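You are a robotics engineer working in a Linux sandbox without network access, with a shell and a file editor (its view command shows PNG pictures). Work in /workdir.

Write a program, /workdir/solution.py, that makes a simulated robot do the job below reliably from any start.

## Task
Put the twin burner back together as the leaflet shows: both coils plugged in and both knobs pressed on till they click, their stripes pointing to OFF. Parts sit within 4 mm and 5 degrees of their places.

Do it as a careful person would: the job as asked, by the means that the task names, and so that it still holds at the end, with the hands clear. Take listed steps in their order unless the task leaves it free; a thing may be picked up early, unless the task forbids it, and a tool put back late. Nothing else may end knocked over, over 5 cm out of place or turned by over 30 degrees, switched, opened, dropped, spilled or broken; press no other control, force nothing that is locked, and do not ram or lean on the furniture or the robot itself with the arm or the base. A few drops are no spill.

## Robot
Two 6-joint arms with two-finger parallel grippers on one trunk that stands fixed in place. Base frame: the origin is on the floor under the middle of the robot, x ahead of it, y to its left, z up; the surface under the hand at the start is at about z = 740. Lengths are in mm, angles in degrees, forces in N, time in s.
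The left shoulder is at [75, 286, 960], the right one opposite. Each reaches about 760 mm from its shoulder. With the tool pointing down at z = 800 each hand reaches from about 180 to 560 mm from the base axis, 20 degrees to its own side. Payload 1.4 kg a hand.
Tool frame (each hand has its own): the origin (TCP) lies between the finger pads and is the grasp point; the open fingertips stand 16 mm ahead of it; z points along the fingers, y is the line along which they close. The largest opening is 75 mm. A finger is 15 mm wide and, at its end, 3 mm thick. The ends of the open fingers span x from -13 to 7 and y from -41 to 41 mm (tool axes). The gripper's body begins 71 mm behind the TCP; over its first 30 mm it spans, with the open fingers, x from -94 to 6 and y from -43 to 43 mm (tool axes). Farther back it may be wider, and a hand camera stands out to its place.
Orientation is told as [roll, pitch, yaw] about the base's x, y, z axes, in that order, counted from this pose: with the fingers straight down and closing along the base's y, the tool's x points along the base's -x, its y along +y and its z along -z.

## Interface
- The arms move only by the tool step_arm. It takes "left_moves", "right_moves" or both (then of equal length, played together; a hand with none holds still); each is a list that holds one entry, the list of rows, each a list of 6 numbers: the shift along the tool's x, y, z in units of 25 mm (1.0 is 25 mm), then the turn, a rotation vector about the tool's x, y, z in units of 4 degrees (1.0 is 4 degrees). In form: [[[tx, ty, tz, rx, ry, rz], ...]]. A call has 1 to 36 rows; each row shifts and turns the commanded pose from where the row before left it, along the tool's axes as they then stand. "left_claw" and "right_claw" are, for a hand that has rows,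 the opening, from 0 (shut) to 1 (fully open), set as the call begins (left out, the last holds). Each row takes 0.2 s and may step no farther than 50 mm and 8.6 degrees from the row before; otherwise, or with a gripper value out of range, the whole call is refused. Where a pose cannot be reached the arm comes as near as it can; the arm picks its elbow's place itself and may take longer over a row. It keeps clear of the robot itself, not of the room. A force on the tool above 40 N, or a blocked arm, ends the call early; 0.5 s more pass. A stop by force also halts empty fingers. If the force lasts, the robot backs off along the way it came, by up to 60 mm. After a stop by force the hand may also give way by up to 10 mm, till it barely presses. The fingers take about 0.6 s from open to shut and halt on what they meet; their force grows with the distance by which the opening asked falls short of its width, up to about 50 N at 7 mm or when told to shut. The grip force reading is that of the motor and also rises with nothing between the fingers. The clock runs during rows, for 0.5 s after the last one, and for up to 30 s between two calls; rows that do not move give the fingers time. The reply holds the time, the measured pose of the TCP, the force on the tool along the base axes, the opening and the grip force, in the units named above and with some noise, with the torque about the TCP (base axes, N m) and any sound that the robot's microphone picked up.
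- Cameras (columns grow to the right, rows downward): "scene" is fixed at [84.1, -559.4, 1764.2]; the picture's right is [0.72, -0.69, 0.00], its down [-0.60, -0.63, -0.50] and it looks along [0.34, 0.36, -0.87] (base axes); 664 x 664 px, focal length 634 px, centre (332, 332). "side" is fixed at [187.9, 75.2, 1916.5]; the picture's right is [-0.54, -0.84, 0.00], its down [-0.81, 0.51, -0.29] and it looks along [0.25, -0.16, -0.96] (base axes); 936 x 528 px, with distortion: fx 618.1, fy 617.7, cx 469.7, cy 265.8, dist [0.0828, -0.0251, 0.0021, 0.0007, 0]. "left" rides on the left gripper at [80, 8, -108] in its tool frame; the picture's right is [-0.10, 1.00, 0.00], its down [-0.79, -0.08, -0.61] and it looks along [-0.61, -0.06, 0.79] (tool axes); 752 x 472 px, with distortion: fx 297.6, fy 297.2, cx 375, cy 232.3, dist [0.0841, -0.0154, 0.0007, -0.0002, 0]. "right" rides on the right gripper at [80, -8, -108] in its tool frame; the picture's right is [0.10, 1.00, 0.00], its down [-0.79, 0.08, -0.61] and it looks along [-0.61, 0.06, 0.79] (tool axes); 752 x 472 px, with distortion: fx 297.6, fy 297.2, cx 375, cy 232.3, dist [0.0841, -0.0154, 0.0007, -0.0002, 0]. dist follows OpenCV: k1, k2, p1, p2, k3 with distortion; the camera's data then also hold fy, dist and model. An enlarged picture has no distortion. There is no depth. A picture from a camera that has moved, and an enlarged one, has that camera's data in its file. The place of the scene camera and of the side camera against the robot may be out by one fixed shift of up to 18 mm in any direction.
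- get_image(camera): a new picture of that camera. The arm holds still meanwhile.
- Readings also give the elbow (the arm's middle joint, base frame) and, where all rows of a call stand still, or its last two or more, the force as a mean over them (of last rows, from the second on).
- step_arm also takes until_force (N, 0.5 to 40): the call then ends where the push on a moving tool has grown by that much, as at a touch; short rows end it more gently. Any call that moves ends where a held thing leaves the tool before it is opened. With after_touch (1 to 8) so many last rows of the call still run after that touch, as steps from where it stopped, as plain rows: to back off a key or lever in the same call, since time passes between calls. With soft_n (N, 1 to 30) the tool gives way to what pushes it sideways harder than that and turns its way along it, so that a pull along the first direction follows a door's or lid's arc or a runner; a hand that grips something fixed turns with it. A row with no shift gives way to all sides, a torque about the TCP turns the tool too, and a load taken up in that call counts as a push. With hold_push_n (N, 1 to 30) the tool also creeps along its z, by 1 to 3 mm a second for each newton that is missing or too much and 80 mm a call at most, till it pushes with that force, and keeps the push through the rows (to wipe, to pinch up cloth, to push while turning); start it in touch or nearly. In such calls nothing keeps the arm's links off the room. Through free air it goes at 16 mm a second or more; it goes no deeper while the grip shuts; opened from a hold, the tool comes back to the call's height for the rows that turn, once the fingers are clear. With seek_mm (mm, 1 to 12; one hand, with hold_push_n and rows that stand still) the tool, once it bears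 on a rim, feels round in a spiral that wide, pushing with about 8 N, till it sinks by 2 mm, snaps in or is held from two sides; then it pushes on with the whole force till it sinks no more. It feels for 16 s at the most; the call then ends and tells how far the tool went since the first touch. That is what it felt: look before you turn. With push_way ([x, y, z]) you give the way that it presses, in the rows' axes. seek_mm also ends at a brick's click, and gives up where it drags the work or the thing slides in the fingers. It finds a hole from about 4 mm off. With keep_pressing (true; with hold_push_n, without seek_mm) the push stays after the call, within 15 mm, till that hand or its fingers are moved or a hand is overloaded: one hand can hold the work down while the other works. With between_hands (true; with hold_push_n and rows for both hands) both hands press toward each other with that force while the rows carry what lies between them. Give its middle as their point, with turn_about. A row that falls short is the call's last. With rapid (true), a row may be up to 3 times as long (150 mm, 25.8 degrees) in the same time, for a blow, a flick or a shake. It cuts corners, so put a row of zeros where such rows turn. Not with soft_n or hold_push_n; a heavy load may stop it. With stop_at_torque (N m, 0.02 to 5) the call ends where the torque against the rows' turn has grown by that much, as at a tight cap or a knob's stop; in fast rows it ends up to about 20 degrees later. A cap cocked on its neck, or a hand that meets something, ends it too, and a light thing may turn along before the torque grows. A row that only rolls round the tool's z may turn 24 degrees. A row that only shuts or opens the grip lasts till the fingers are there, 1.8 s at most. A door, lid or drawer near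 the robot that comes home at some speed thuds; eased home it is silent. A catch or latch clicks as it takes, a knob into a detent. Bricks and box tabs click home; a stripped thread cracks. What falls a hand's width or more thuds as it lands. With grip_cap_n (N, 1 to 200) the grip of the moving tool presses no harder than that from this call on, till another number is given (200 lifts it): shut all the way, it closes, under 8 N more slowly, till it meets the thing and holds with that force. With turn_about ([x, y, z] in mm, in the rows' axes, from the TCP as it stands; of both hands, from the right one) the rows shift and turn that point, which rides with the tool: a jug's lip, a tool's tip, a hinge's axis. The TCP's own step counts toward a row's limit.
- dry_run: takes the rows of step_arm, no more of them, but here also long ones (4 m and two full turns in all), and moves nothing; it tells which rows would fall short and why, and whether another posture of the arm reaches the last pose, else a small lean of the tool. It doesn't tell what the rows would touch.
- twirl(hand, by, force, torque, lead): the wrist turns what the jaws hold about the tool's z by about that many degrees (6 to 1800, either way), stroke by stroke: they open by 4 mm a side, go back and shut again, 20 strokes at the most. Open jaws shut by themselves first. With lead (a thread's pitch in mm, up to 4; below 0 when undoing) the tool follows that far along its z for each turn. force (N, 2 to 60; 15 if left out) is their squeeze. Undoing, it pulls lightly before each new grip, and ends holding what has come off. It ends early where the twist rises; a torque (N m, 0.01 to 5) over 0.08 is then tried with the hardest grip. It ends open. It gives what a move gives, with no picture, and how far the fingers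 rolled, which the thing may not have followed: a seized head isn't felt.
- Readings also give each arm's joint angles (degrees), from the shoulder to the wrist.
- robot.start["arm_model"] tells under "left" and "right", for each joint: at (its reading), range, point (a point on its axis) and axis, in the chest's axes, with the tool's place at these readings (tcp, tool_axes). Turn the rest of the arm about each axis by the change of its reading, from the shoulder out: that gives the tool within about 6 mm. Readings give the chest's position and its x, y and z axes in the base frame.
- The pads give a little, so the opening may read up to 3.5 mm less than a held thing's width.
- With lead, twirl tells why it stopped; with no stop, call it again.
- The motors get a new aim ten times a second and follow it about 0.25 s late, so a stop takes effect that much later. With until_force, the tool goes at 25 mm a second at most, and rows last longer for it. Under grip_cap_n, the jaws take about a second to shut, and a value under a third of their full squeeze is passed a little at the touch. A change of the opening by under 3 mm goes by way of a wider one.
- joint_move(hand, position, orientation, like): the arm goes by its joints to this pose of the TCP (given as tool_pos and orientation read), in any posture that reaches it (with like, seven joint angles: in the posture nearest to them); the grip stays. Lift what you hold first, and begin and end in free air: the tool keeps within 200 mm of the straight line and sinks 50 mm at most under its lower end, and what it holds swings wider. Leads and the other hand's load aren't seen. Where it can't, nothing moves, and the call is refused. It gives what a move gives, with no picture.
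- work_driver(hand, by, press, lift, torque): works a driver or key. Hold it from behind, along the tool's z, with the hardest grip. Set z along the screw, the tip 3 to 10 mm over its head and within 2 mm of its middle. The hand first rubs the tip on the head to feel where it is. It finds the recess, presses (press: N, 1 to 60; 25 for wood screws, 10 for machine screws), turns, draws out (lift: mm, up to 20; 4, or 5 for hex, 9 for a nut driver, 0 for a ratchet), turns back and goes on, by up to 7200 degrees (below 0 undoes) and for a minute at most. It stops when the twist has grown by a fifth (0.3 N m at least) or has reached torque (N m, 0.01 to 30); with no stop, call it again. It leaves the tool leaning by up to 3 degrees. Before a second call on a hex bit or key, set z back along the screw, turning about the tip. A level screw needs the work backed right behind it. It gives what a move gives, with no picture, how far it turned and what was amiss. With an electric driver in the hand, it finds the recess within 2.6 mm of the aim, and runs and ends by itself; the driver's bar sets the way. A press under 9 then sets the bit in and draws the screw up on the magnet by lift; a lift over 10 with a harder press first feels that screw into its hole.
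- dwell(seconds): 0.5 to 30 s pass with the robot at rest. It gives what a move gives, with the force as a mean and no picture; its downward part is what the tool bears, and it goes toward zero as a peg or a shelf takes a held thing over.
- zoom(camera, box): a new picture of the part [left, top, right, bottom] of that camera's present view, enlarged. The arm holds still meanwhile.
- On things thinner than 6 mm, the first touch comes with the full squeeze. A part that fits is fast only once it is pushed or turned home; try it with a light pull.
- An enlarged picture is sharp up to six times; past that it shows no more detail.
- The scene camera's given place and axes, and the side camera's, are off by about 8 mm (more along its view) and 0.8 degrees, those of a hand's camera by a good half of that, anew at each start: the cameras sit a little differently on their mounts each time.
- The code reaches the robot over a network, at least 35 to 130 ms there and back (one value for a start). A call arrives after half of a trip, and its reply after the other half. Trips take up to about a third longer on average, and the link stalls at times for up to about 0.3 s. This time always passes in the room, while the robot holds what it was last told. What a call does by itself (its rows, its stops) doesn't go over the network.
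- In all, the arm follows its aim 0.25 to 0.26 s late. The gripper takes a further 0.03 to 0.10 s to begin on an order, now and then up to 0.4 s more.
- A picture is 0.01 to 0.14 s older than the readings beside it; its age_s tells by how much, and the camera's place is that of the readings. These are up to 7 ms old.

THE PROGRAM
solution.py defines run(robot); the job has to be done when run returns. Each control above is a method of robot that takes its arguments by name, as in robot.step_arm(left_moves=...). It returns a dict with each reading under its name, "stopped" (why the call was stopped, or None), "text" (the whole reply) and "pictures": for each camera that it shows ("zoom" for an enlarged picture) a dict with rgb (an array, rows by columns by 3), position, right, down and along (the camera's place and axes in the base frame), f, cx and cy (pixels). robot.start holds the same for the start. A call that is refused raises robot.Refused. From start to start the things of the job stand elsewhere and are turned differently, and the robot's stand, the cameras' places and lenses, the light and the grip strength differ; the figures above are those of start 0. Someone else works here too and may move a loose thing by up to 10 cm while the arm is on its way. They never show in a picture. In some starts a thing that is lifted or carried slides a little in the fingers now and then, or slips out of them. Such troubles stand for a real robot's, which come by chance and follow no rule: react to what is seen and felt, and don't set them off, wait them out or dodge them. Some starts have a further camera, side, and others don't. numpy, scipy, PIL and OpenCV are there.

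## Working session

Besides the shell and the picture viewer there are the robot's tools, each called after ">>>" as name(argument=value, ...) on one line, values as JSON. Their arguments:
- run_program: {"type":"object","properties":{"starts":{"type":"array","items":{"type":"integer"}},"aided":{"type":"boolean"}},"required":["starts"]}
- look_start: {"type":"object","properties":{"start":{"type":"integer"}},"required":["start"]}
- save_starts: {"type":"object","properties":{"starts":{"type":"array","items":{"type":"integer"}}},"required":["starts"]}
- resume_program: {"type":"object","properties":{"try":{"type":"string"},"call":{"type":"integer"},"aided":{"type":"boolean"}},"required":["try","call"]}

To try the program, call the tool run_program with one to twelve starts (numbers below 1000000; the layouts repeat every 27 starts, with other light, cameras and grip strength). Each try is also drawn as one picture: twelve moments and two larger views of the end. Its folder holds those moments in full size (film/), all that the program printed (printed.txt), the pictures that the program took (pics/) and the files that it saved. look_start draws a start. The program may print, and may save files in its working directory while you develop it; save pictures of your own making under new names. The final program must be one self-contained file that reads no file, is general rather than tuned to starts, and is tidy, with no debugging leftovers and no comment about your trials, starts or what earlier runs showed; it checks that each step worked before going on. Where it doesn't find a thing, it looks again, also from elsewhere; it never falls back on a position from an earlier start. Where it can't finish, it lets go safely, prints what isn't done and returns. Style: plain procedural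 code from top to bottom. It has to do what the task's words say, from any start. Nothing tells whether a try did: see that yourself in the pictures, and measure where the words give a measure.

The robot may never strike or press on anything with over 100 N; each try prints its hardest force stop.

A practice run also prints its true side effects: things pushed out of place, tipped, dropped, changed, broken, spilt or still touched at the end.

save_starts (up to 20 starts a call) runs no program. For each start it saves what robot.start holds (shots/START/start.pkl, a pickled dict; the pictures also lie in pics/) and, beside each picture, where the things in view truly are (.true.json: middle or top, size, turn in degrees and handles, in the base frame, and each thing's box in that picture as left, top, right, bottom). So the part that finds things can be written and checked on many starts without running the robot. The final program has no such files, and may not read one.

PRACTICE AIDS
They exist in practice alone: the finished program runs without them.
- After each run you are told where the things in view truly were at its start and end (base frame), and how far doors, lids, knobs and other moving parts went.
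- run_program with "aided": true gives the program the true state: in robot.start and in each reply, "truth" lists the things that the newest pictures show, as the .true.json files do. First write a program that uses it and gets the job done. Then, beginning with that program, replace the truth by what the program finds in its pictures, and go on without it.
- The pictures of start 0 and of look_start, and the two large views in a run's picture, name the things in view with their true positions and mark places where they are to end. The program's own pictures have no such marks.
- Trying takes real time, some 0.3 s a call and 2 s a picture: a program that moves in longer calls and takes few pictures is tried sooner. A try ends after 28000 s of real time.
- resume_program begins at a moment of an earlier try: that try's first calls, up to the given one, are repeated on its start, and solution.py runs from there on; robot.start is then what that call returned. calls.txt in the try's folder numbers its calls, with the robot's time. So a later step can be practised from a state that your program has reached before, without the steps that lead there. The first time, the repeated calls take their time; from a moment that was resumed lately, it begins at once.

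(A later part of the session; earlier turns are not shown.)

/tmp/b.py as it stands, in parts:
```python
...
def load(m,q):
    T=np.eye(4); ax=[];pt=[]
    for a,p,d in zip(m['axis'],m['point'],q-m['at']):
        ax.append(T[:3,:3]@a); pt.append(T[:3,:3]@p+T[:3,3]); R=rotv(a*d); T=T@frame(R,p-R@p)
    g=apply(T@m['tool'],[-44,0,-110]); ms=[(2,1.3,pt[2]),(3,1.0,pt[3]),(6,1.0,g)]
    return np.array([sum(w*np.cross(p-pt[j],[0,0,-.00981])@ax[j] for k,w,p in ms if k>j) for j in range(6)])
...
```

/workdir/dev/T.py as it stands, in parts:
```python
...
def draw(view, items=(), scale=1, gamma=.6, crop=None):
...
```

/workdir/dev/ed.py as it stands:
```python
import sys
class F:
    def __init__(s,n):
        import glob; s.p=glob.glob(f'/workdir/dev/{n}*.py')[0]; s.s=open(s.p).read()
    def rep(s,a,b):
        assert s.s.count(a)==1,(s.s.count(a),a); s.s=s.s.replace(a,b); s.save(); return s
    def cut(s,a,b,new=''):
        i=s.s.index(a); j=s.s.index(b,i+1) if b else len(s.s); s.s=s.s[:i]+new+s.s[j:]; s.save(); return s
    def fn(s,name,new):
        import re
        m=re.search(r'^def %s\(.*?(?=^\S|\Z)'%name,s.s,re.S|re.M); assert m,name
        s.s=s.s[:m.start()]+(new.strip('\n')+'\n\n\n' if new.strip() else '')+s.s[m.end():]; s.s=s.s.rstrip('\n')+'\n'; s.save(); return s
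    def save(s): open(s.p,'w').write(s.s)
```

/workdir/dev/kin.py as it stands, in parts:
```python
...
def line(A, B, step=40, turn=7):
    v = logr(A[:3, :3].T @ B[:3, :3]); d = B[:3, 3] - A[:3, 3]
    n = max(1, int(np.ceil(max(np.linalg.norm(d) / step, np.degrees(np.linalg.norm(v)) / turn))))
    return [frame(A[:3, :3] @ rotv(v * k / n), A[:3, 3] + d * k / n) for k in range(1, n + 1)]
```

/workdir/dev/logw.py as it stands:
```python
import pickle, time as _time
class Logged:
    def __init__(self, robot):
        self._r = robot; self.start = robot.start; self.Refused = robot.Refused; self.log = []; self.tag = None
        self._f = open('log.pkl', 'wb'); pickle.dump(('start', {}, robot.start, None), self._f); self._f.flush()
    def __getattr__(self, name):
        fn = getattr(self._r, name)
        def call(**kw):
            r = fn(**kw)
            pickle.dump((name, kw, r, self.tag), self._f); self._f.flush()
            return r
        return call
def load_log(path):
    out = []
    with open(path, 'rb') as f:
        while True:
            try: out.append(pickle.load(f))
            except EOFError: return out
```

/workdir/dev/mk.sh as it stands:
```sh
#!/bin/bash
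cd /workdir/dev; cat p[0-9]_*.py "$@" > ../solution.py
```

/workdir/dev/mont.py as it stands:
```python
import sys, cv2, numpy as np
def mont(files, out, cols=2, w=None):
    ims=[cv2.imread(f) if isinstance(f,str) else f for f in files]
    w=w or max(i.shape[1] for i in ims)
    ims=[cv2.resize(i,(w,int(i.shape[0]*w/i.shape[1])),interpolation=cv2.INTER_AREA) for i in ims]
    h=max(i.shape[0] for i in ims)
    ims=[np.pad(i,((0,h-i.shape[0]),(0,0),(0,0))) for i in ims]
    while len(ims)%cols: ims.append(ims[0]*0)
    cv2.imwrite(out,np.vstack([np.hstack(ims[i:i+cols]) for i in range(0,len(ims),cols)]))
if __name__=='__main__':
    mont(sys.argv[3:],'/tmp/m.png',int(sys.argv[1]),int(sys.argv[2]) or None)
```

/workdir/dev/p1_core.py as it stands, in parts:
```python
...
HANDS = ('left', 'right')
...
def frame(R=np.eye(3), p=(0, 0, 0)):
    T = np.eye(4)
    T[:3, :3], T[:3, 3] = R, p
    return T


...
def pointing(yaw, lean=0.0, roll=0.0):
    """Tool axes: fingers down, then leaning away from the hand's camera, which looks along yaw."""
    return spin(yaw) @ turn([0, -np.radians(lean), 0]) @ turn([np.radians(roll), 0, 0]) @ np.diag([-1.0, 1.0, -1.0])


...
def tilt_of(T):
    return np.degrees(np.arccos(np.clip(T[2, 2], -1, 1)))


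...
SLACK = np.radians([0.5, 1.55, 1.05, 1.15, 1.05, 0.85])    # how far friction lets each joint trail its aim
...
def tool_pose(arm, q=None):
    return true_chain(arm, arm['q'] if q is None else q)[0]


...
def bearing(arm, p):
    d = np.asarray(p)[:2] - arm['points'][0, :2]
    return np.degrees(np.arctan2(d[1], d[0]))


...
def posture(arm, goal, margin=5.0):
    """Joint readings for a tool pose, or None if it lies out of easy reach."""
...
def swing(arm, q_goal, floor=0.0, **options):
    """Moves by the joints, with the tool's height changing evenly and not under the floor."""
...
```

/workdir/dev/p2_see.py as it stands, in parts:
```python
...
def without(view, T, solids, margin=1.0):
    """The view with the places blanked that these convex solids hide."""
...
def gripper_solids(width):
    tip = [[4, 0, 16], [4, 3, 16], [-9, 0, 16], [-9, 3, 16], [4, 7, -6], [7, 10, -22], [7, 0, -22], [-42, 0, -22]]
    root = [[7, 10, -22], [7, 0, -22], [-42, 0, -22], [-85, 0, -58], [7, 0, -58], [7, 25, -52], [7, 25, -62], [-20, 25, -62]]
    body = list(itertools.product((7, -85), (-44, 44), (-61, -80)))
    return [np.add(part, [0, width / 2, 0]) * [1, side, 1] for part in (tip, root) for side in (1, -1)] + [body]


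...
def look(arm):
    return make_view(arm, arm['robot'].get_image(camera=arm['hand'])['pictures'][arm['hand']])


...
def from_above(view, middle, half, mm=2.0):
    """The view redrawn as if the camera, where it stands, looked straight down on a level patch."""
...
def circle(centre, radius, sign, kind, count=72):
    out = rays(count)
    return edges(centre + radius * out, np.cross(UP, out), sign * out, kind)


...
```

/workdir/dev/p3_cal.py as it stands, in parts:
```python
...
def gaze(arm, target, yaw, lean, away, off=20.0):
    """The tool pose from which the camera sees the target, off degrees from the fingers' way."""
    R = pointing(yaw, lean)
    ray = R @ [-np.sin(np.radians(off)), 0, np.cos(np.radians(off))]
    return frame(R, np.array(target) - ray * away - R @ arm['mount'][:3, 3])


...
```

```bash
cd /workdir; dev/py - <<'E'
from ed import F
f=F('p3')
f.fn('gaze','''def viewpoint(arm, target, away, twist=0.0, lean=-15, off=20.0):
    """The most upright posture from which the camera sees the target, off degrees from the fingers' way."""
    for lean in range(lean, 50, 4):
        R = pointing(bearing(arm, target) + twist * arm['side'], lean)
        ray = R @ [-np.sin(np.radians(off)), 0, np.cos(np.radians(off))]
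        T = frame(R, np.array(target) - ray * away - R @ arm['mount'][:3, 3])
        q = posture(arm, T) if T[0, 3] > 190 and T[2, 3] > 850 else None
        if q is not None:
            return q
    return None
''')
f.rep("for yaw, lean, away in ((-10, -10, 390), (-60, 0, 310), (-110, 0, 330), (-25, 25, 300), (35, 5, 290), (-40, -15, 420), (10, 10, 340)):",
"for away, twist, lean in ((330, 20, -15), (280, -30, -15), (300, -85, 0), (280, 0, 22), (260, 65, -5), (330, -10, 0), (250, 30, -15), (290, -55, 10)):")
f.rep("q = posture(arm, gaze(arm, middle + [0, 40 * arm['side'], 0], yaw * arm['side'], lean, away))","q = viewpoint(arm, middle + [0, 30 * arm['side'], 0], away, twist, lean)")
f.rep("[280, 420 * arm['side'], 980]","[290, 420 * arm['side'], 960]")
f=F('e4')
f.cut("        for tgt, yaw","        out = []",'''        for tgt, away, twist in (((300, 380 * s, 748), 340, -10), ((540, 380 * s, 748), 370, 0), ((580, 90 * s, 748), 370, 15)):
            swing(arm, viewpoint(arm, tgt, away, twist), opening=0, still=3); look(arm)
''')
E
dev/mk.sh d0_log.py e4.py; cat > /tmp/k.py <<'E'
from T import *
class R: pass
r=R(); r.start=pickle.load(open('/workdir/shots/0/start.pkl','rb'))
def d(arm,q):
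    if q is None: return None
    T=tool_pose(arm,q); return T[:3,3].astype(int).tolist()+[int(180-tilt_of(T))]
for arm in (make_arm(r,h) for h in HANDS):
    s=arm['side']
    for B in ([307,-90,788],[364,60,788]):
        print([d(arm,viewpoint(arm,np.array(B)+[0,30*s,0],*a)) for a in ((330, 20, -15), (280, -30, -15), (300, -85, 0), (280, 0, 22), (260, 65, -5), (330, -10, 0), (250, 30, -15), (290, -55, 10))])
    print([d(arm,viewpoint(arm,*a)) for a in (((300, 380 * s, 748), 340, -10), ((540, 380 * s, 748), 370, 0), ((580, 90 * s, 748), 370, 15))])
    print(posture(arm,frame(pointing(20 * arm['side']), [290, 420 * arm['side'], 960])))
E
dev/py /tmp/k.py
```

```text
[[261, -36, 986, 5], [298, -41, 942, 1], [329, -31, 959, 4], [259, -3, 925, 22], [301, -68, 924, 0], [274, -7, 983, 8], [296, -63, 914, 1], [316, -12, 946, 10]]
[[326, 92, 989, 1], [353, 94, 943, 2], [369, 113, 961, 0], [299, 125, 925, 21], [369, 84, 924, 4], [334, 108, 989, 0], [372, 81, 914, 6], [356, 137, 946, 10]]
[[305, 373, 962, 10], [458, 358, 977, 9], [480, 94, 970, 13]]
[-0.46  0.12  1.78  1.24  1.57 -0.11]
[[283, -118, 991, 2], [305, -103, 943, 10], [311, -143, 962, 0], [243, -156, 926, 22], [313, -114, 924, 4], [278, -138, 990, 0], [333, -109, 912, 14], [300, -167, 946, 10]]
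[[303, 7, 982, 9], [349, 3, 941, 5], None, [308, -18, 926, 22], [351, 42, 923, 3], [324, -16, 983, 8], [345, 32, 914, 5], [366, -18, 946, 10]]
[[305, -372, 962, 10], [458, -358, 977, 9], [480, -94, 971, 13]]
[-0.46  0.12  1.78  1.24  1.57 -0.11]
```

>>> run_program(starts=[0,1,4,6,9,10,11,16,18,19], aided=true)

```text
start 0: the program ran to its end; ended at 154 s after 80 calls; force stops 0; side effects: none; picture: runs/007_start0/film.png
truly, at the start (base frame, mm): twin burner base middle [357.0, -40.0, 775.0], turned -90.0 degrees; drip bowl middle [255.0, 327.0, 759.0], turned 157.0 degrees; trim ring middle [550.0, 320.0, 752.0], turned -114.0 degrees; drip bowl middle [266.0, -470.0, 759.0], turned -107.0 degrees; trim ring middle [577.0, -479.0, 750.0], turned 78.0 degrees; heating coil middle [596.0, 87.0, 755.0], turned -90.0 degrees; heat knob middle [556.0, -43.0, 759.0], turned -2.0 degrees; heating coil middle [596.0, -167.0, 755.0], turned -90.0 degrees; heat knob middle [645.0, -40.0, 759.0], turned -55.0 degrees; green cutting board middle [420.0, -405.0, 744.0], turned -89.0 degrees; red cutting board middle [420.0, 313.0, 744.0], turned -90.0 degrees; grater crank middle [506.0, -645.0, 752.0], turned 162.0 degrees; yellow cutting board middle [600.0, -40.0, 744.0], turned -90.0 degrees
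truly, at the end (base frame, mm): twin burner base middle [357.0, -40.0, 775.0], turned -90.0 degrees; drip bowl middle [255.0, 327.0, 759.0], turned 157.0 degrees; trim ring middle [550.0, 320.0, 752.0], turned -114.0 degrees; drip bowl middle [266.0, -470.0, 759.0], turned -107.0 degrees; trim ring middle [577.0, -479.0, 750.0], turned 78.0 degrees; heating coil middle [596.0, 87.0, 755.0], turned -90.0 degrees; heat knob middle [556.0, -43.0, 759.0], turned -2.0 degrees; heating coil middle [596.0, -167.0, 755.0], turned -90.0 degrees; heat knob middle [645.0, -40.0, 759.0], turned -55.0 degrees; green cutting board middle [420.0, -405.0, 744.0], turned -89.0 degrees; red cutting board middle [420.0, 313.0, 744.0], turned -90.0 degrees; grater crank middle [506.0, -645.0, 752.0], turned 162.0 degrees; grater housing middle [620.0, -660.0, 816.0], turned -90.0 degrees
base [-6.85  1.01 13.  ] -0.03136373955484828 cpu 16.622748925
1.0>1.1(4) [-0.5 -0.7  0.8] 3.2>0.9(4) [-0.7  1.7 -0.1] 0.8>1.0(4) [-0.3  0.  -0.3] 0.6>0.6(0) [-1.4  0.4 -0.5]
2.2>0.6(3) [-0.9  1.  -0.3] 2.2>0.4(2) [-1.9 -2.  -1.3] 1.3>0.3(1) [-0.9  0.3 -0.9] 0.4>0.4(0) [-0.7 -1.5 -0.2]

start 1: the program ran to its end; ended at 162 s after 86 calls; force stops 0; side effects: none; picture: runs/007_start1/film.png
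truly, at the start (base frame, mm): twin burner base middle [364.0, -96.0, 775.0], turned -92.0 degrees; drip bowl middle [337.0, 263.0, 759.0], turned -13.0 degrees; trim ring middle [567.0, 333.0, 752.0], turned 78.0 degrees; drip bowl middle [319.0, -479.0, 759.0], turned 59.0 degrees; trim ring middle [650.0, -504.0, 751.0], turned 8.0 degrees; heating coil middle [646.0, 37.0, 755.0], turned -90.0 degrees; heat knob middle [490.0, -432.0, 759.0], turned -58.0 degrees; heating coil middle [646.0, -217.0, 755.0], turned -90.0 degrees; heat knob middle [728.0, -72.0, 759.0], turned 110.0 degrees; green cutting board middle [478.0, -454.0, 744.0], turned -95.0 degrees; red cutting board middle [470.0, 273.0, 744.0], turned -88.0 degrees; yellow cutting board middle [650.0, -90.0, 744.0], turned -90.0 degrees
truly, at the end (base frame, mm): twin burner base middle [364.0, -96.0, 775.0], turned -92.0 degrees; drip bowl middle [337.0, 263.0, 759.0], turned -13.0 degrees; trim ring middle [567.0, 333.0, 752.0], turned 78.0 degrees; drip bowl middle [319.0, -479.0, 759.0], turned 59.0 degrees; trim ring middle [650.0, -504.0, 751.0], turned 8.0 degrees; heating coil middle [646.0, 37.0, 755.0], turned -90.0 degrees; heat knob middle [490.0, -432.0, 759.0], turned -58.0 degrees; heating coil middle [646.0, -217.0, 755.0], turned -90.0 degrees; heat knob middle [728.0, -72.0, 759.0], turned 110.0 degrees; green cutting board middle [478.0, -454.0, 744.0], turned -95.0 degrees; red cutting board middle [470.0, 273.0, 744.0], turned -88.0 degrees; grater crank middle [556.0, -695.0, 752.0], turned 162.0 degrees
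base [ 0.54 -6.12 13.  ] -0.8205824107249384 cpu 16.745367394
1.9>2.4(4) [0.5 0.6 0.3] 3.4>0.8(4) [-2.5  1.6 -0.6] 0.9>1.9(4) [-1.5  0.2  0.3] 1.2>0.5(2) [ 0.4 -0.4  0.6]
2.9>0.7(2) [ 0.1 -0.   0.6] 0.9>1.0(3) [-2.3 -0.3 -0.9] 0.9>0.9(2) [-0.1 -0.1 -0.5] 1.7>0.6(3) [-0.6  0.5 -0.5]

start 4: the program ran to its end; ended at 167 s after 87 calls; force stops 0; side effects: none; picture: runs/007_start4/film.png
truly, at the start (base frame, mm): twin burner base middle [357.0, 60.0, 775.0], turned -90.0 degrees; drip bowl middle [272.0, 490.0, 759.0], turned 90.0 degrees; trim ring middle [528.0, 485.0, 752.0], turned -13.0 degrees; drip bowl middle [322.0, -316.0, 759.0], turned -95.0 degrees; trim ring middle [536.0, -381.0, 752.0], turned -30.0 degrees; heating coil middle [596.0, 187.0, 755.0], turned -90.0 degrees; heat knob middle [538.0, 58.0, 759.0], turned 145.0 degrees; heating coil middle [596.0, -67.0, 755.0], turned -90.0 degrees; heat knob middle [671.0, -205.0, 751.0], turned -77.0 degrees; green cutting board middle [416.0, -295.0, 744.0], turned -94.0 degrees; red cutting board middle [414.0, 413.0, 744.0], turned -90.0 degrees; yellow cutting board middle [600.0, 60.0, 744.0], turned -90.0 degrees
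truly, at the end (base frame, mm): twin burner base middle [357.0, 60.0, 775.0], turned -90.0 degrees; drip bowl middle [272.0, 490.0, 759.0], turned 90.0 degrees; trim ring middle [528.0, 485.0, 752.0], turned -13.0 degrees; drip bowl middle [322.0, -316.0, 759.0], turned -95.0 degrees; trim ring middle [536.0, -381.0, 752.0], turned -30.0 degrees; heating coil middle [596.0, 187.0, 755.0], turned -90.0 degrees; heat knob middle [538.0, 58.0, 759.0], turned 145.0 degrees; heating coil middle [596.0, -67.0, 755.0], turned -90.0 degrees; heat knob middle [671.0, -205.0, 751.0], turned -77.0 degrees; red cutting board middle [414.0, 413.0, 744.0], turned -90.0 degrees; green cutting board middle [416.0, -295.0, 744.0], turned -94.0 degrees; grater crank middle [506.0, -545.0, 752.0], turned 162.0 degrees; grater housing middle [620.0, -560.0, 816.0], turned -90.0 degrees
base [ 1.34 12.04 13.  ] 2.061141760895353 cpu 17.191260037
2.3>1.4(4) [ 0.6 -0.5  0.4] 2.5>1.4(4) [ 1.2 -0.3 -0.8] 1.4>0.9(3) [ 0.7 -1.7  0.6] 1.4>0.6(3) [-1.  -0.7 -0.9]
4.2>2.2(4) [-0.5 -1.5  1.3] 1.4>0.4(2) [-0.7  0.3 -0.7] 2.0>0.8(1) [-0.5  1.7  0. ] 1.0>1.3(4) [-1.1 -0.4 -0.9]

start 6: the program ran to its end; ended at 167 s after 90 calls; force stops 0; side effects: none; picture: runs/007_start6/film.png
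truly, at the start (base frame, mm): twin burner base middle [307.0, -40.0, 775.0], turned -90.0 degrees; drip bowl middle [244.0, 379.0, 759.0], turned -9.0 degrees; trim ring middle [521.0, 355.0, 752.0], turned 18.0 degrees; drip bowl middle [261.0, -406.0, 759.0], turned -95.0 degrees; trim ring middle [464.0, -462.0, 752.0], turned -110.0 degrees; heating coil middle [546.0, 87.0, 755.0], turned -90.0 degrees; heat knob middle [491.0, -52.0, 759.0], turned -4.0 degrees; heating coil middle [546.0, -167.0, 755.0], turned -90.0 degrees; heat knob middle [546.0, -47.0, 759.0], turned 106.0 degrees; red cutting board middle [384.0, 297.0, 744.0], turned -94.0 degrees; yellow cutting board middle [550.0, -40.0, 744.0], turned -90.0 degrees; green cutting board middle [365.0, -416.0, 744.0], turned -95.0 degrees
truly, at the end (base frame, mm): twin burner base middle [307.0, -40.0, 775.0], turned -90.0 degrees; drip bowl middle [244.0, 379.0, 759.0], turned -9.0 degrees; trim ring middle [521.0, 355.0, 752.0], turned 18.0 degrees; drip bowl middle [261.0, -406.0, 759.0], turned -95.0 degrees; trim ring middle [464.0, -462.0, 752.0], turned -110.0 degrees; heating coil middle [546.0, 87.0, 755.0], turned -90.0 degrees; heat knob middle [491.0, -52.0, 759.0], turned -4.0 degrees; heating coil middle [546.0, -167.0, 755.0], turned -90.0 degrees; heat knob middle [546.0, -47.0, 759.0], turned 106.0 degrees; green cutting board middle [365.0, -416.0, 744.0], turned -95.0 degrees; red cutting board middle [384.0, 297.0, 744.0], turned -94.0 degrees; grater crank middle [456.0, -645.0, 752.0], turned 162.0 degrees; grater housing middle [570.0, -660.0, 816.0], turned -90.0 degrees
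base [ 1.07 10.59 13.  ] 2.410543225124613 cpu 16.991893427
0.8>0.5(4) [-0.5  1.8 -1.1] 2.5>0.4(3) [-2.5  2.8 -3.3] 1.3>0.8(4) [-0.8 -0.7 -1. ] 2.1>0.9(3) [-1.4  2.1 -0.6]
2.3>0.6(4) [-1.5  0.1 -1.3] 1.5>0.9(3) [-0.3  0.1 -0.7] 1.3>0.6(3) [ 0.1  0.3 -0.5] 3.0>2.6(4) [-0.7 -1.5 -1. ]

start 9: the program ran to its end; ended at 166 s after 90 calls; force stops 0; side effects: none; picture: runs/007_start9/film.png
truly, at the start (base frame, mm): twin burner base middle [357.0, 10.0, 775.0], turned -90.0 degrees; drip bowl middle [300.0, 347.0, 759.0], turned -66.0 degrees; trim ring middle [543.0, 369.0, 752.0], turned -56.0 degrees; drip bowl middle [302.0, -396.0, 759.0], turned 68.0 degrees; trim ring middle [519.0, -429.0, 752.0], turned -175.0 degrees; heating coil middle [596.0, 137.0, 755.0], turned -90.0 degrees; heat knob middle [603.0, 22.0, 759.0], turned -153.0 degrees; heating coil middle [596.0, -117.0, 755.0], turned -90.0 degrees; heat knob middle [688.0, 7.0, 759.0], turned -93.0 degrees; red cutting board middle [427.0, 356.0, 744.0], turned -91.0 degrees; green cutting board middle [412.0, -351.0, 744.0], turned -97.0 degrees; yellow cutting board middle [600.0, 10.0, 744.0], turned -90.0 degrees
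truly, at the end (base frame, mm): twin burner base middle [357.0, 10.0, 775.0], turned -90.0 degrees; drip bowl middle [300.0, 347.0, 759.0], turned -66.0 degrees; trim ring middle [543.0, 369.0, 752.0], turned -56.0 degrees; drip bowl middle [302.0, -396.0, 759.0], turned 68.0 degrees; trim ring middle [519.0, -429.0, 752.0], turned -175.0 degrees; heating coil middle [596.0, 137.0, 755.0], turned -90.0 degrees; heat knob middle [603.0, 22.0, 759.0], turned -153.0 degrees; heating coil middle [596.0, -117.0, 755.0], turned -90.0 degrees; heat knob middle [688.0, 7.0, 759.0], turned -93.0 degrees; green cutting board middle [412.0, -351.0, 744.0], turned -97.0 degrees; red cutting board middle [427.0, 356.0, 744.0], turned -91.0 degrees; grater crank middle [506.0, -595.0, 752.0], turned 162.0 degrees; grater housing middle [620.0, -610.0, 816.0], turned -90.0 degrees
base [ -1.32 -17.8   13.  ] -2.4136436396560583 cpu 16.553541327999998
2.8>1.1(4) [-0.2 -1.4  2.9] 2.4>1.0(4) [ 1.7 -0.5 -0.6] 1.5>1.8(4) [-1.5  0.3 -0.4] 2.7>0.8(4) [ 2.3 -1.3  1.3]
1.1>1.2(4) [-0.4  0.6  0.5] 2.0>2.7(4) [-0.6  0.1 -0.9] 0.5>0.6(0) [ 0.2  0.4 -1.5] 2.8>0.7(4) [ 0.2 -0.1  0.4]

start 10: the program ran to its end; ended at 153 s after 81 calls; force stops 0; side effects: none; picture: runs/007_start10/film.png
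truly, at the start (base frame, mm): twin burner base middle [357.0, 60.0, 775.0], turned -90.0 degrees; drip bowl middle [273.0, 420.0, 759.0], turned 102.0 degrees; trim ring middle [509.0, 495.0, 752.0], turned -98.0 degrees; drip bowl middle [278.0, -325.0, 759.0], turned -149.0 degrees; trim ring middle [563.0, -370.0, 751.0], turned 72.0 degrees; heating coil middle [596.0, 187.0, 755.0], turned -90.0 degrees; heat knob middle [602.0, 76.0, 759.0], turned -71.0 degrees; heating coil middle [596.0, -67.0, 755.0], turned -90.0 degrees; heat knob middle [620.0, -234.0, 757.0], turned 170.0 degrees; red cutting board middle [403.0, 405.0, 744.0], turned -92.0 degrees; green cutting board middle [410.0, -313.0, 744.0], turned -93.0 degrees; grater crank middle [506.0, -545.0, 752.0], turned 162.0 degrees; grater housing middle [620.0, -560.0, 816.0], turned -90.0 degrees
truly, at the end (base frame, mm): twin burner base middle [357.0, 60.0, 775.0], turned -90.0 degrees; drip bowl middle [273.0, 420.0, 759.0], turned 102.0 degrees; trim ring middle [509.0, 495.0, 752.0], turned -98.0 degrees; drip bowl middle [278.0, -325.0, 759.0], turned -149.0 degrees; trim ring middle [563.0, -370.0, 751.0], turned 72.0 degrees; heating coil middle [596.0, 187.0, 755.0], turned -90.0 degrees; heat knob middle [602.0, 76.0, 759.0], turned -71.0 degrees; heating coil middle [596.0, -67.0, 755.0], turned -90.0 degrees; heat knob middle [620.0, -234.0, 757.0], turned 170.0 degrees; red cutting board middle [403.0, 405.0, 744.0], turned -92.0 degrees; green cutting board middle [410.0, -313.0, 744.0], turned -93.0 degrees; grater crank middle [506.0, -545.0, 752.0], turned 162.0 degrees; grater housing middle [620.0, -560.0, 816.0], turned -90.0 degrees
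base [ 4.94 11.59 13.  ] 2.235319038049596 cpu 17.142115806000003
3.3>0.7(4) [ 1.1  0.8 -0.3] 1.6>0.5(3) [-0.   0.3 -1.6] 1.2>0.8(1) [ 0.3 -0.8 -0.3] 0.8>0.6(3) [-0.1  0.2  0.2]
2.9>0.4(3) [ 0.9 -0.6 -1.1] 1.6>1.0(1) [-0.1 -0.3  1.4] 1.4>1.3(4) [-1.3  0.3 -0.1] 2.0>0.5(1) [-0.4 -1.6  0.4]

start 11: the program ran to its end; ended at 162 s after 82 calls; force stops 0; side effects: none; picture: runs/007_start11/film.png
truly, at the start (base frame, mm): twin burner base middle [307.0, 60.0, 775.0], turned -90.0 degrees; drip bowl middle [211.0, 469.0, 759.0], turned 88.0 degrees; trim ring middle [494.0, 429.0, 752.0], turned -70.0 degrees; drip bowl middle [231.0, -376.0, 759.0], turned -126.0 degrees; trim ring middle [456.0, -291.0, 752.0], turned -89.0 degrees; heating coil middle [546.0, 187.0, 755.0], turned -90.0 degrees; heat knob middle [603.0, -223.0, 751.0], turned 11.0 degrees; heating coil middle [546.0, -67.0, 755.0], turned -90.0 degrees; heat knob middle [595.0, 60.0, 759.0], turned -55.0 degrees; red cutting board middle [375.0, 399.0, 744.0], turned -91.0 degrees; green cutting board middle [363.0, -293.0, 744.0], turned -89.0 degrees; yellow cutting board middle [550.0, 60.0, 744.0], turned -90.0 degrees
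truly, at the end (base frame, mm): twin burner base middle [307.0, 60.0, 775.0], turned -90.0 degrees; drip bowl middle [211.0, 469.0, 759.0], turned 88.0 degrees; trim ring middle [494.0, 429.0, 752.0], turned -70.0 degrees; drip bowl middle [231.0, -376.0, 759.0], turned -126.0 degrees; trim ring middle [456.0, -291.0, 752.0], turned -89.0 degrees; heating coil middle [546.0, 187.0, 755.0], turned -90.0 degrees; heat knob middle [603.0, -223.0, 751.0], turned 11.0 degrees; heating coil middle [546.0, -67.0, 755.0], turned -90.0 degrees; heat knob middle [595.0, 60.0, 759.0], turned -55.0 degrees; red cutting board middle [375.0, 399.0, 744.0], turned -91.0 degrees; green cutting board middle [363.0, -293.0, 744.0], turned -89.0 degrees; grater crank middle [456.0, -545.0, 752.0], turned 162.0 degrees; grater housing middle [570.0, -560.0, 816.0], turned -90.0 degrees
base [ 8.14  6.25 13.  ] 0.08588412255670619 cpu 18.405997234999997
1.3>0.8(4) [ 0.3 -0.3 -0.4] 2.5>0.5(3) [-0.3 -0.4 -0.6] 0.8>0.8(0) [ 0.9  0.3 -0.6] 1.5>1.3(4) [-1.1 -0.3 -0.5]
3.2>0.6(3) [-0.  -1.7  0.6] 0.9>0.9(0) [-0.2 -1.8 -1. ] 1.0>1.0(2) [-0.4  0.8  0.9] 0.5>0.5(0) [0.6 0.4 0.7]

start 16: the program ran to its end; ended at 164 s after 87 calls; force stops 0; side effects: none; picture: runs/007_start16/film.png
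truly, at the start (base frame, mm): twin burner base middle [357.0, 60.0, 775.0], turned -90.0 degrees; drip bowl middle [312.0, 356.0, 759.0], turned 1.0 degrees; trim ring middle [583.0, 431.0, 752.0], turned 103.0 degrees; drip bowl middle [266.0, -275.0, 759.0], turned 81.0 degrees; trim ring middle [516.0, -374.0, 752.0], turned -161.0 degrees; heating coil middle [596.0, 187.0, 755.0], turned -90.0 degrees; heat knob middle [668.0, 46.0, 759.0], turned 151.0 degrees; heating coil middle [596.0, -67.0, 755.0], turned -90.0 degrees; heat knob middle [404.0, -202.0, 759.0], turned -179.0 degrees; green cutting board middle [402.0, -293.0, 744.0], turned -89.0 degrees; red cutting board middle [430.0, 385.0, 744.0], turned -90.0 degrees; yellow cutting board middle [600.0, 60.0, 744.0], turned -90.0 degrees
truly, at the end (base frame, mm): twin burner base middle [357.0, 60.0, 775.0], turned -90.0 degrees; drip bowl middle [312.0, 356.0, 759.0], turned 1.0 degrees; trim ring middle [583.0, 431.0, 752.0], turned 103.0 degrees; drip bowl middle [266.0, -275.0, 759.0], turned 81.0 degrees; trim ring middle [516.0, -374.0, 752.0], turned -161.0 degrees; heating coil middle [596.0, 187.0, 755.0], turned -90.0 degrees; heat knob middle [668.0, 46.0, 759.0], turned 151.0 degrees; heating coil middle [596.0, -67.0, 755.0], turned -90.0 degrees; heat knob middle [404.0, -202.0, 759.0], turned -179.0 degrees; red cutting board middle [430.0, 385.0, 744.0], turned -90.0 degrees; green cutting board middle [402.0, -293.0, 744.0], turned -89.0 degrees; grater crank middle [506.0, -545.0, 752.0], turned 162.0 degrees; grater housing middle [620.0, -560.0, 816.0], turned -90.0 degrees
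base [-10.14   4.68  13.  ] -0.0431951685732912 cpu 17.04351257
2.2>1.1(4) [ 0.5 -1.1 -1.2] 0.6>1.0(1) [ 3.  -0.6  1.6] 1.3>1.5(4) [-1.2 -1.2 -0.6] 1.7>1.2(4) [ 1.1 -0.6  1.8]
2.6>0.5(4) [-1.4  0.8  1. ] 2.0>1.1(2) [-0.5 -2.1 -0.6] 1.5>0.2(2) [2.4 1.7 0.5] 1.5>0.9(4) [-0.4 -0.5  0.1]

start 18: the program ran to its end; ended at 174 s after 89 calls; force stops 0; side effects: none; picture: runs/007_start18/film.png
truly, at the start (base frame, mm): twin burner base middle [307.0, -90.0, 775.0], turned -90.0 degrees; drip bowl middle [270.0, 223.0, 759.0], turned -171.0 degrees; trim ring middle [519.0, 263.0, 752.0], turned -178.0 degrees; drip bowl middle [265.0, -528.0, 759.0], turned 25.0 degrees; trim ring middle [498.0, -480.0, 752.0], turned -3.0 degrees; heating coil middle [546.0, 37.0, 755.0], turned -90.0 degrees; heat knob middle [525.0, -90.0, 759.0], turned -125.0 degrees; heating coil middle [546.0, -217.0, 755.0], turned -90.0 degrees; heat knob middle [589.0, -109.0, 759.0], turned 110.0 degrees; green cutting board middle [363.0, -461.0, 744.0], turned -84.0 degrees; red cutting board middle [381.0, 256.0, 744.0], turned -87.0 degrees; yellow cutting board middle [550.0, -90.0, 744.0], turned -90.0 degrees
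truly, at the end (base frame, mm): twin burner base middle [307.0, -90.0, 775.0], turned -90.0 degrees; drip bowl middle [270.0, 223.0, 759.0], turned -171.0 degrees; trim ring middle [519.0, 263.0, 752.0], turned -178.0 degrees; drip bowl middle [265.0, -528.0, 759.0], turned 25.0 degrees; trim ring middle [498.0, -480.0, 752.0], turned -3.0 degrees; heating coil middle [546.0, 37.0, 755.0], turned -90.0 degrees; heat knob middle [525.0, -90.0, 759.0], turned -125.0 degrees; heating coil middle [546.0, -217.0, 755.0], turned -90.0 degrees; heat knob middle [589.0, -109.0, 759.0], turned 110.0 degrees; green cutting board middle [363.0, -461.0, 744.0], turned -84.0 degrees; red cutting board middle [381.0, 256.0, 744.0], turned -87.0 degrees; grater crank middle [456.0, -695.0, 752.0], turned 162.0 degrees; grater housing middle [570.0, -710.0, 816.0], turned -90.0 degrees
base [ 2.92  1.74 13.  ] 0.8653318931780518 cpu 17.151973943999998
0.7>1.3(4) [0.8 0.5 0.8] 1.0>1.7(4) [-0.8 -0.6  0.9] 2.1>0.8(2) [ 2.7 -1.6 -0.1] 2.4>2.1(4) [0.4 0.2 1.6]
2.4>0.9(3) [-0.  -1.8 -1.5] 1.8>1.2(4) [-2.  -1.7 -0.9] 1.1>1.6(4) [-0.5  0.8  0.2] 1.3>0.8(2) [ 1.  -0.6 -0.6]

start 19: the program ran to its end; ended at 165 s after 87 calls; force stops 0; side effects: none; picture: runs/007_start19/film.png
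truly, at the start (base frame, mm): twin burner base middle [357.0, -40.0, 775.0], turned -90.0 degrees; drip bowl middle [366.0, 384.0, 759.0], turned 178.0 degrees; trim ring middle [569.0, 315.0, 752.0], turned 83.0 degrees; drip bowl middle [318.0, -425.0, 759.0], turned 162.0 degrees; trim ring middle [566.0, -399.0, 752.0], turned -23.0 degrees; heating coil middle [596.0, 87.0, 755.0], turned -90.0 degrees; heat knob middle [586.0, -62.0, 759.0], turned 69.0 degrees; heating coil middle [596.0, -167.0, 755.0], turned -90.0 degrees; heat knob middle [409.0, 196.0, 759.0], turned -18.0 degrees; red cutting board middle [430.0, 285.0, 744.0], turned -90.0 degrees; green cutting board middle [435.0, -374.0, 744.0], turned -88.0 degrees; yellow cutting board middle [600.0, -40.0, 744.0], turned -90.0 degrees
truly, at the end (base frame, mm): twin burner base middle [357.0, -40.0, 775.0], turned -90.0 degrees; drip bowl middle [366.0, 384.0, 759.0], turned 178.0 degrees; trim ring middle [569.0, 315.0, 752.0], turned 83.0 degrees; drip bowl middle [318.0, -425.0, 759.0], turned 162.0 degrees; trim ring middle [566.0, -399.0, 752.0], turned -23.0 degrees; heating coil middle [596.0, 87.0, 755.0], turned -90.0 degrees; heat knob middle [586.0, -62.0, 759.0], turned 69.0 degrees; heating coil middle [596.0, -167.0, 755.0], turned -90.0 degrees; heat knob middle [409.0, 196.0, 759.0], turned -18.0 degrees; green cutting board middle [435.0, -374.0, 744.0], turned -88.0 degrees; red cutting board middle [430.0, 285.0, 744.0], turned -90.0 degrees; grater crank middle [506.0, -645.0, 752.0], turned 162.0 degrees; grater housing middle [620.0, -660.0, 816.0], turned -90.0 degrees
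base [ 6.65 -8.35 13.  ] -1.7309925275957312 cpu 17.558104886
1.0>0.6(1) [-1.6 -0.9  0.4] 1.6>1.1(3) [ 0.4 -1.1  0.3] 1.4>1.3(4) [-0.8 -1.6 -0.1] 1.5>1.0(4) [-0.  -0.1  0.2]
3.0>0.6(4) [-0.7 -0.2 -0. ] 1.5>0.6(4) [0.6 1.4 0. ] 1.0>0.4(1) [1.1 0.4 0.5] 2.2>1.4(4) [-0.9 -0.7 -1.3]
```

```bash
cd /workdir; cat >> dev/T.py <<'E'
def log(run):
    out=[]
    with open(glob.glob(f'/workdir/runs/{run}/log.pkl')[0],'rb') as f:
        while True:
            try: out.append(pickle.load(f))
            except Exception: return out
def logged_view(d):
    rgb=cv2.imdecode(d['png'],cv2.IMREAD_COLOR)
    v=dict(d['view'],rgb=cv2.GaussianBlur(rgb.astype(np.float32),(0,0),.7),free=np.ones(rgb.shape[:2],np.uint8))
    return without(v,v['tool'],gripper_solids(d['width']))
E
cat > /tmp/k.py <<'E'
from T import *
import matplotlib; matplotlib.use('Agg'); import matplotlib.pyplot as plt
fig,ax=plt.subplots(3,6,figsize=(20,10))
for run in sorted(glob.glob('/workdir/runs/007_*')):
    P=[d for t,d in log(run.split('/')[-1]) if t=='play']
    for h in HANDS:
        p=[d for d in P if d['hand']==h]
        for a,d in zip(p,p[1:]):
            if d['by']!='settle': continue
            w=np.degrees(d['want']-d['q0']); got=np.degrees(d['q']-d['q0']); tr=np.degrees(d['aim']-d['q']); tr0=np.degrees(d['aim']-d['q0']); da=np.degrees(d['aim']-a['aim'])
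            for j in range(6):
                c='r' if abs(da[j])>np.degrees(SLACK[j])+abs(w[j]) else 'b'
                ax[0,j].plot(w[j],got[j],'.',c=c); ax[1,j].plot(tr0[j],got[j],'.',c=c if abs(w[j])>.01 else 'g')
                if abs(got[j])>.15: ax[2,j].plot(got[j],tr[j],'.',c=c)
for a in ax.ravel(): a.grid()
plt.tight_layout(); plt.savefig('/tmp/m.png',dpi=85)
E
dev/py /tmp/k.py
```

```text
Traceback (most recent call last):
  File "/tmp/k.py", line 2, in <module>
    import matplotlib; matplotlib.use('Agg'); import matplotlib.pyplot as plt
    ^^^^^^^^^^^^^^^^^
ModuleNotFoundError: No module named 'matplotlib'
```

View /tmp/m.png

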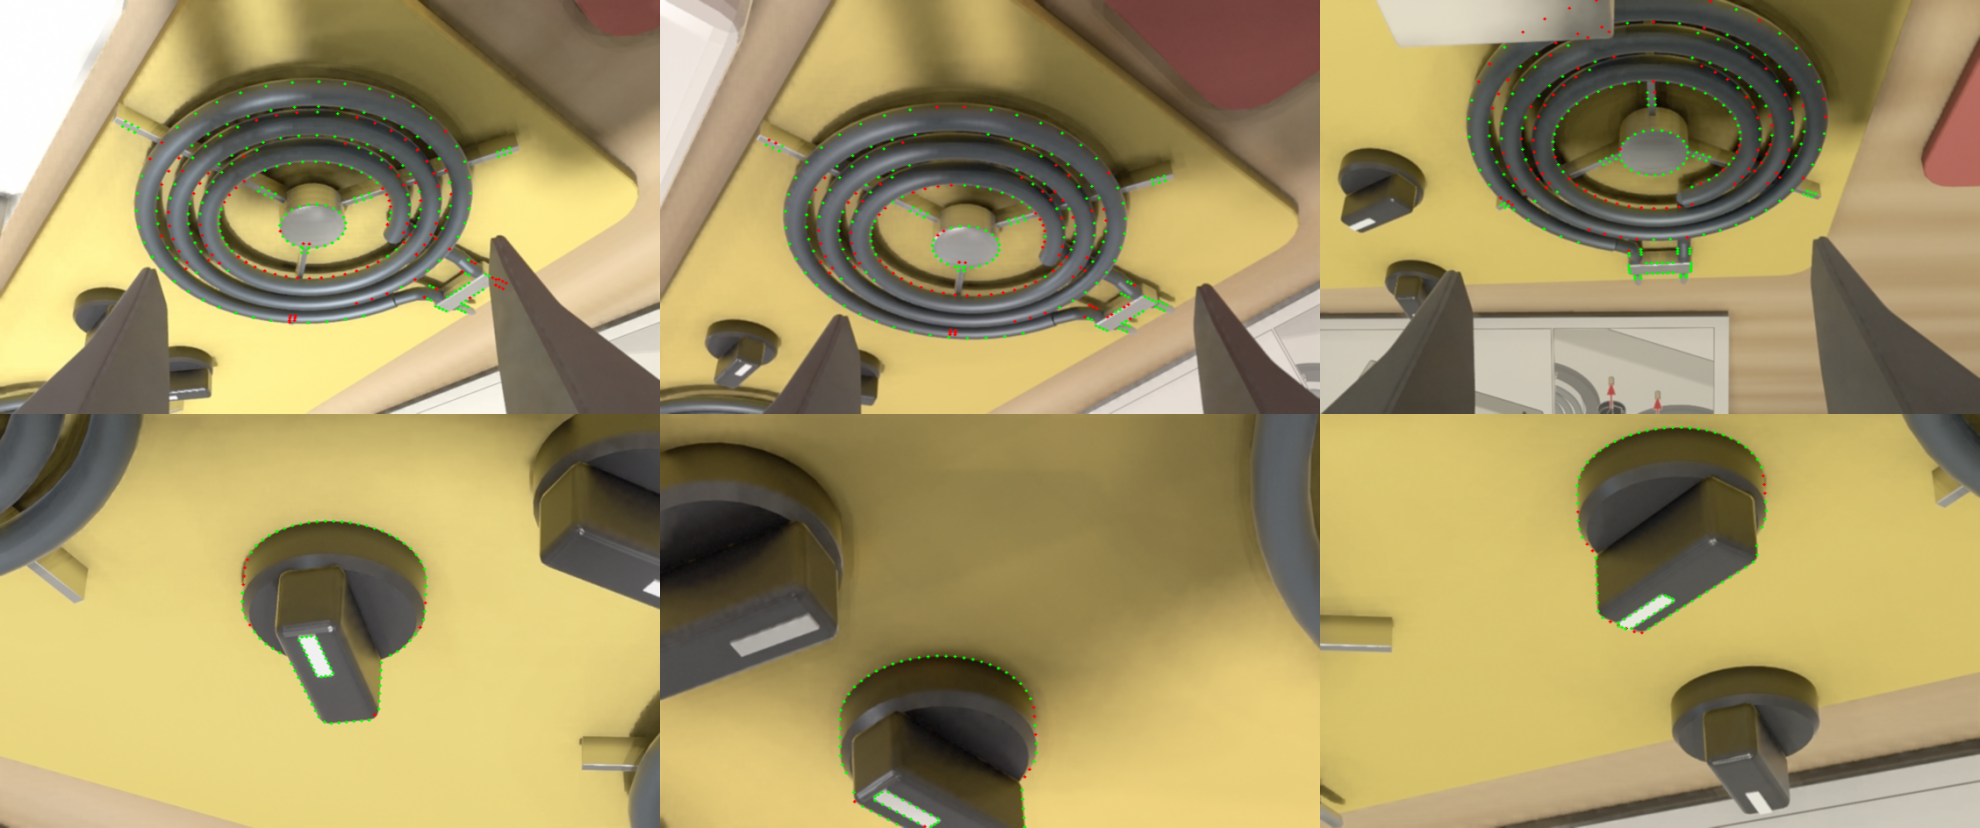

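```bash
cd /workdir; cat >> dev/T.py <<'E'
def scatter(pts,xr,yr,title='',size=300,grid=.5):
    im=np.full((size,size,3),255,np.uint8); X=lambda x:int((x-xr[0])/(xr[1]-xr[0])*size); Y=lambda y:int(size-(y-yr[0])/(yr[1]-yr[0])*size)
    for g in np.arange(-40,40)*grid:
        c=(0,0,0) if abs(g)<1e-9 else (215,215,215); cv2.line(im,(X(g),0),(X(g),size),c); cv2.line(im,(0,Y(g)),(size,Y(g)),c)
    for x,y,c in pts: cv2.circle(im,(X(x),Y(y)),2,dict(r=(0,0,255),b=(255,0,0),g=(0,160,0))[c],-1)
    cv2.putText(im,title,(3,14),0,.45,(0,0,0)); cv2.rectangle(im,(0,0),(size-1,size-1),(0,0,0)); return im
E
cat > /tmp/k.py <<'E'
from T import *
A=[[[] for j in range(6)] for i in range(3)]
for run in sorted(glob.glob('/workdir/runs/007_*')):
    P=[d for t,d in log(run.split('/')[-1]) if t=='play']
    for h in HANDS:
        p=[d for d in P if d['hand']==h]
        for a,d in zip(p,p[1:]):
            if d['by']!='settle': continue
            w=np.degrees(d['want']-d['q0']); got=np.degrees(d['q']-d['q0']); tr=np.degrees(d['aim']-d['q']); tr0=np.degrees(d['aim']-d['q0']); da=np.degrees(d['aim']-a['aim'])
            for j in range(6):
                c='r' if abs(da[j])>np.degrees(SLACK[j])+abs(w[j]) else 'b'
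                A[0][j].append((w[j],got[j],c)); A[1][j].append((tr0[j],got[j],c if abs(w[j])>.01 else 'g'))
mont([scatter(A[0][j],(-1.2,1.2),(-1.2,1.2),'J%d want/got'%(j+1)) for j in range(6)]+[scatter(A[1][j],(-2.8,2.8),(-1.2,1.2),'aim-q0/got') for j in range(6)],'/tmp/m.png',6,300)
E
dev/py /tmp/k.py
```

```text
(no output)
```

View /tmp/m.png

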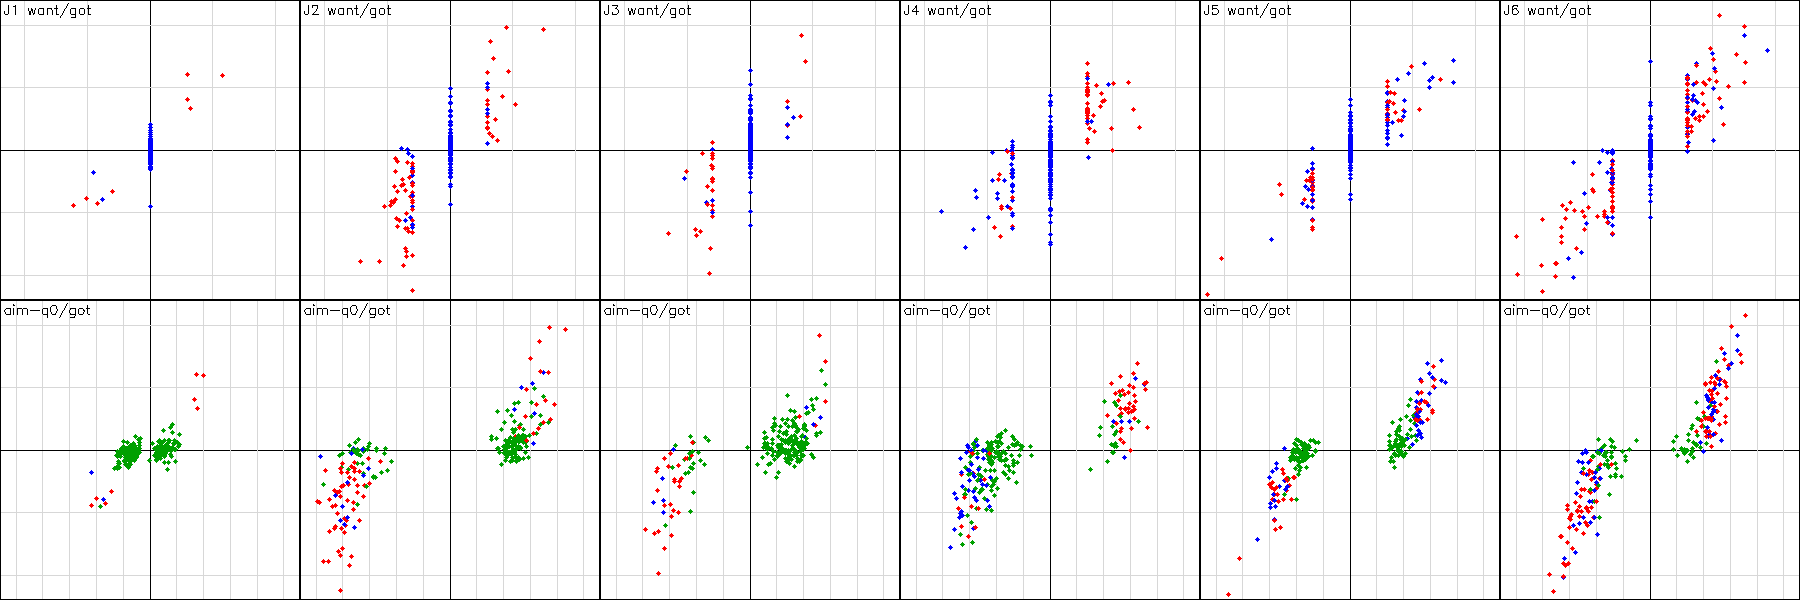

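```bash
cd /workdir; cat > /tmp/k.py <<'E'
from T import *
ims=[]
for run in ('007_start1','007_start10'):
    V=[d for t,d in log(run) if t=='view'][-6:]
    for d in V[3:]: ims.append(draw(logged_view(d),gamma=.8))
    for d in V[3:]:
        v=logged_view(d); p=from_above(v,(470,-260,756),(330,400)); p['rgb']*=p['free'][...,None]; ims.append(cv2.resize(draw(p,gamma=.8),(572,472)))
        ims[-1]=np.pad(ims[-1],((0,0),(90,90),(0,0)))
mont(ims,'/tmp/m.png',3,560)
E
dev/py /tmp/k.py
```

```text
(no output)
```

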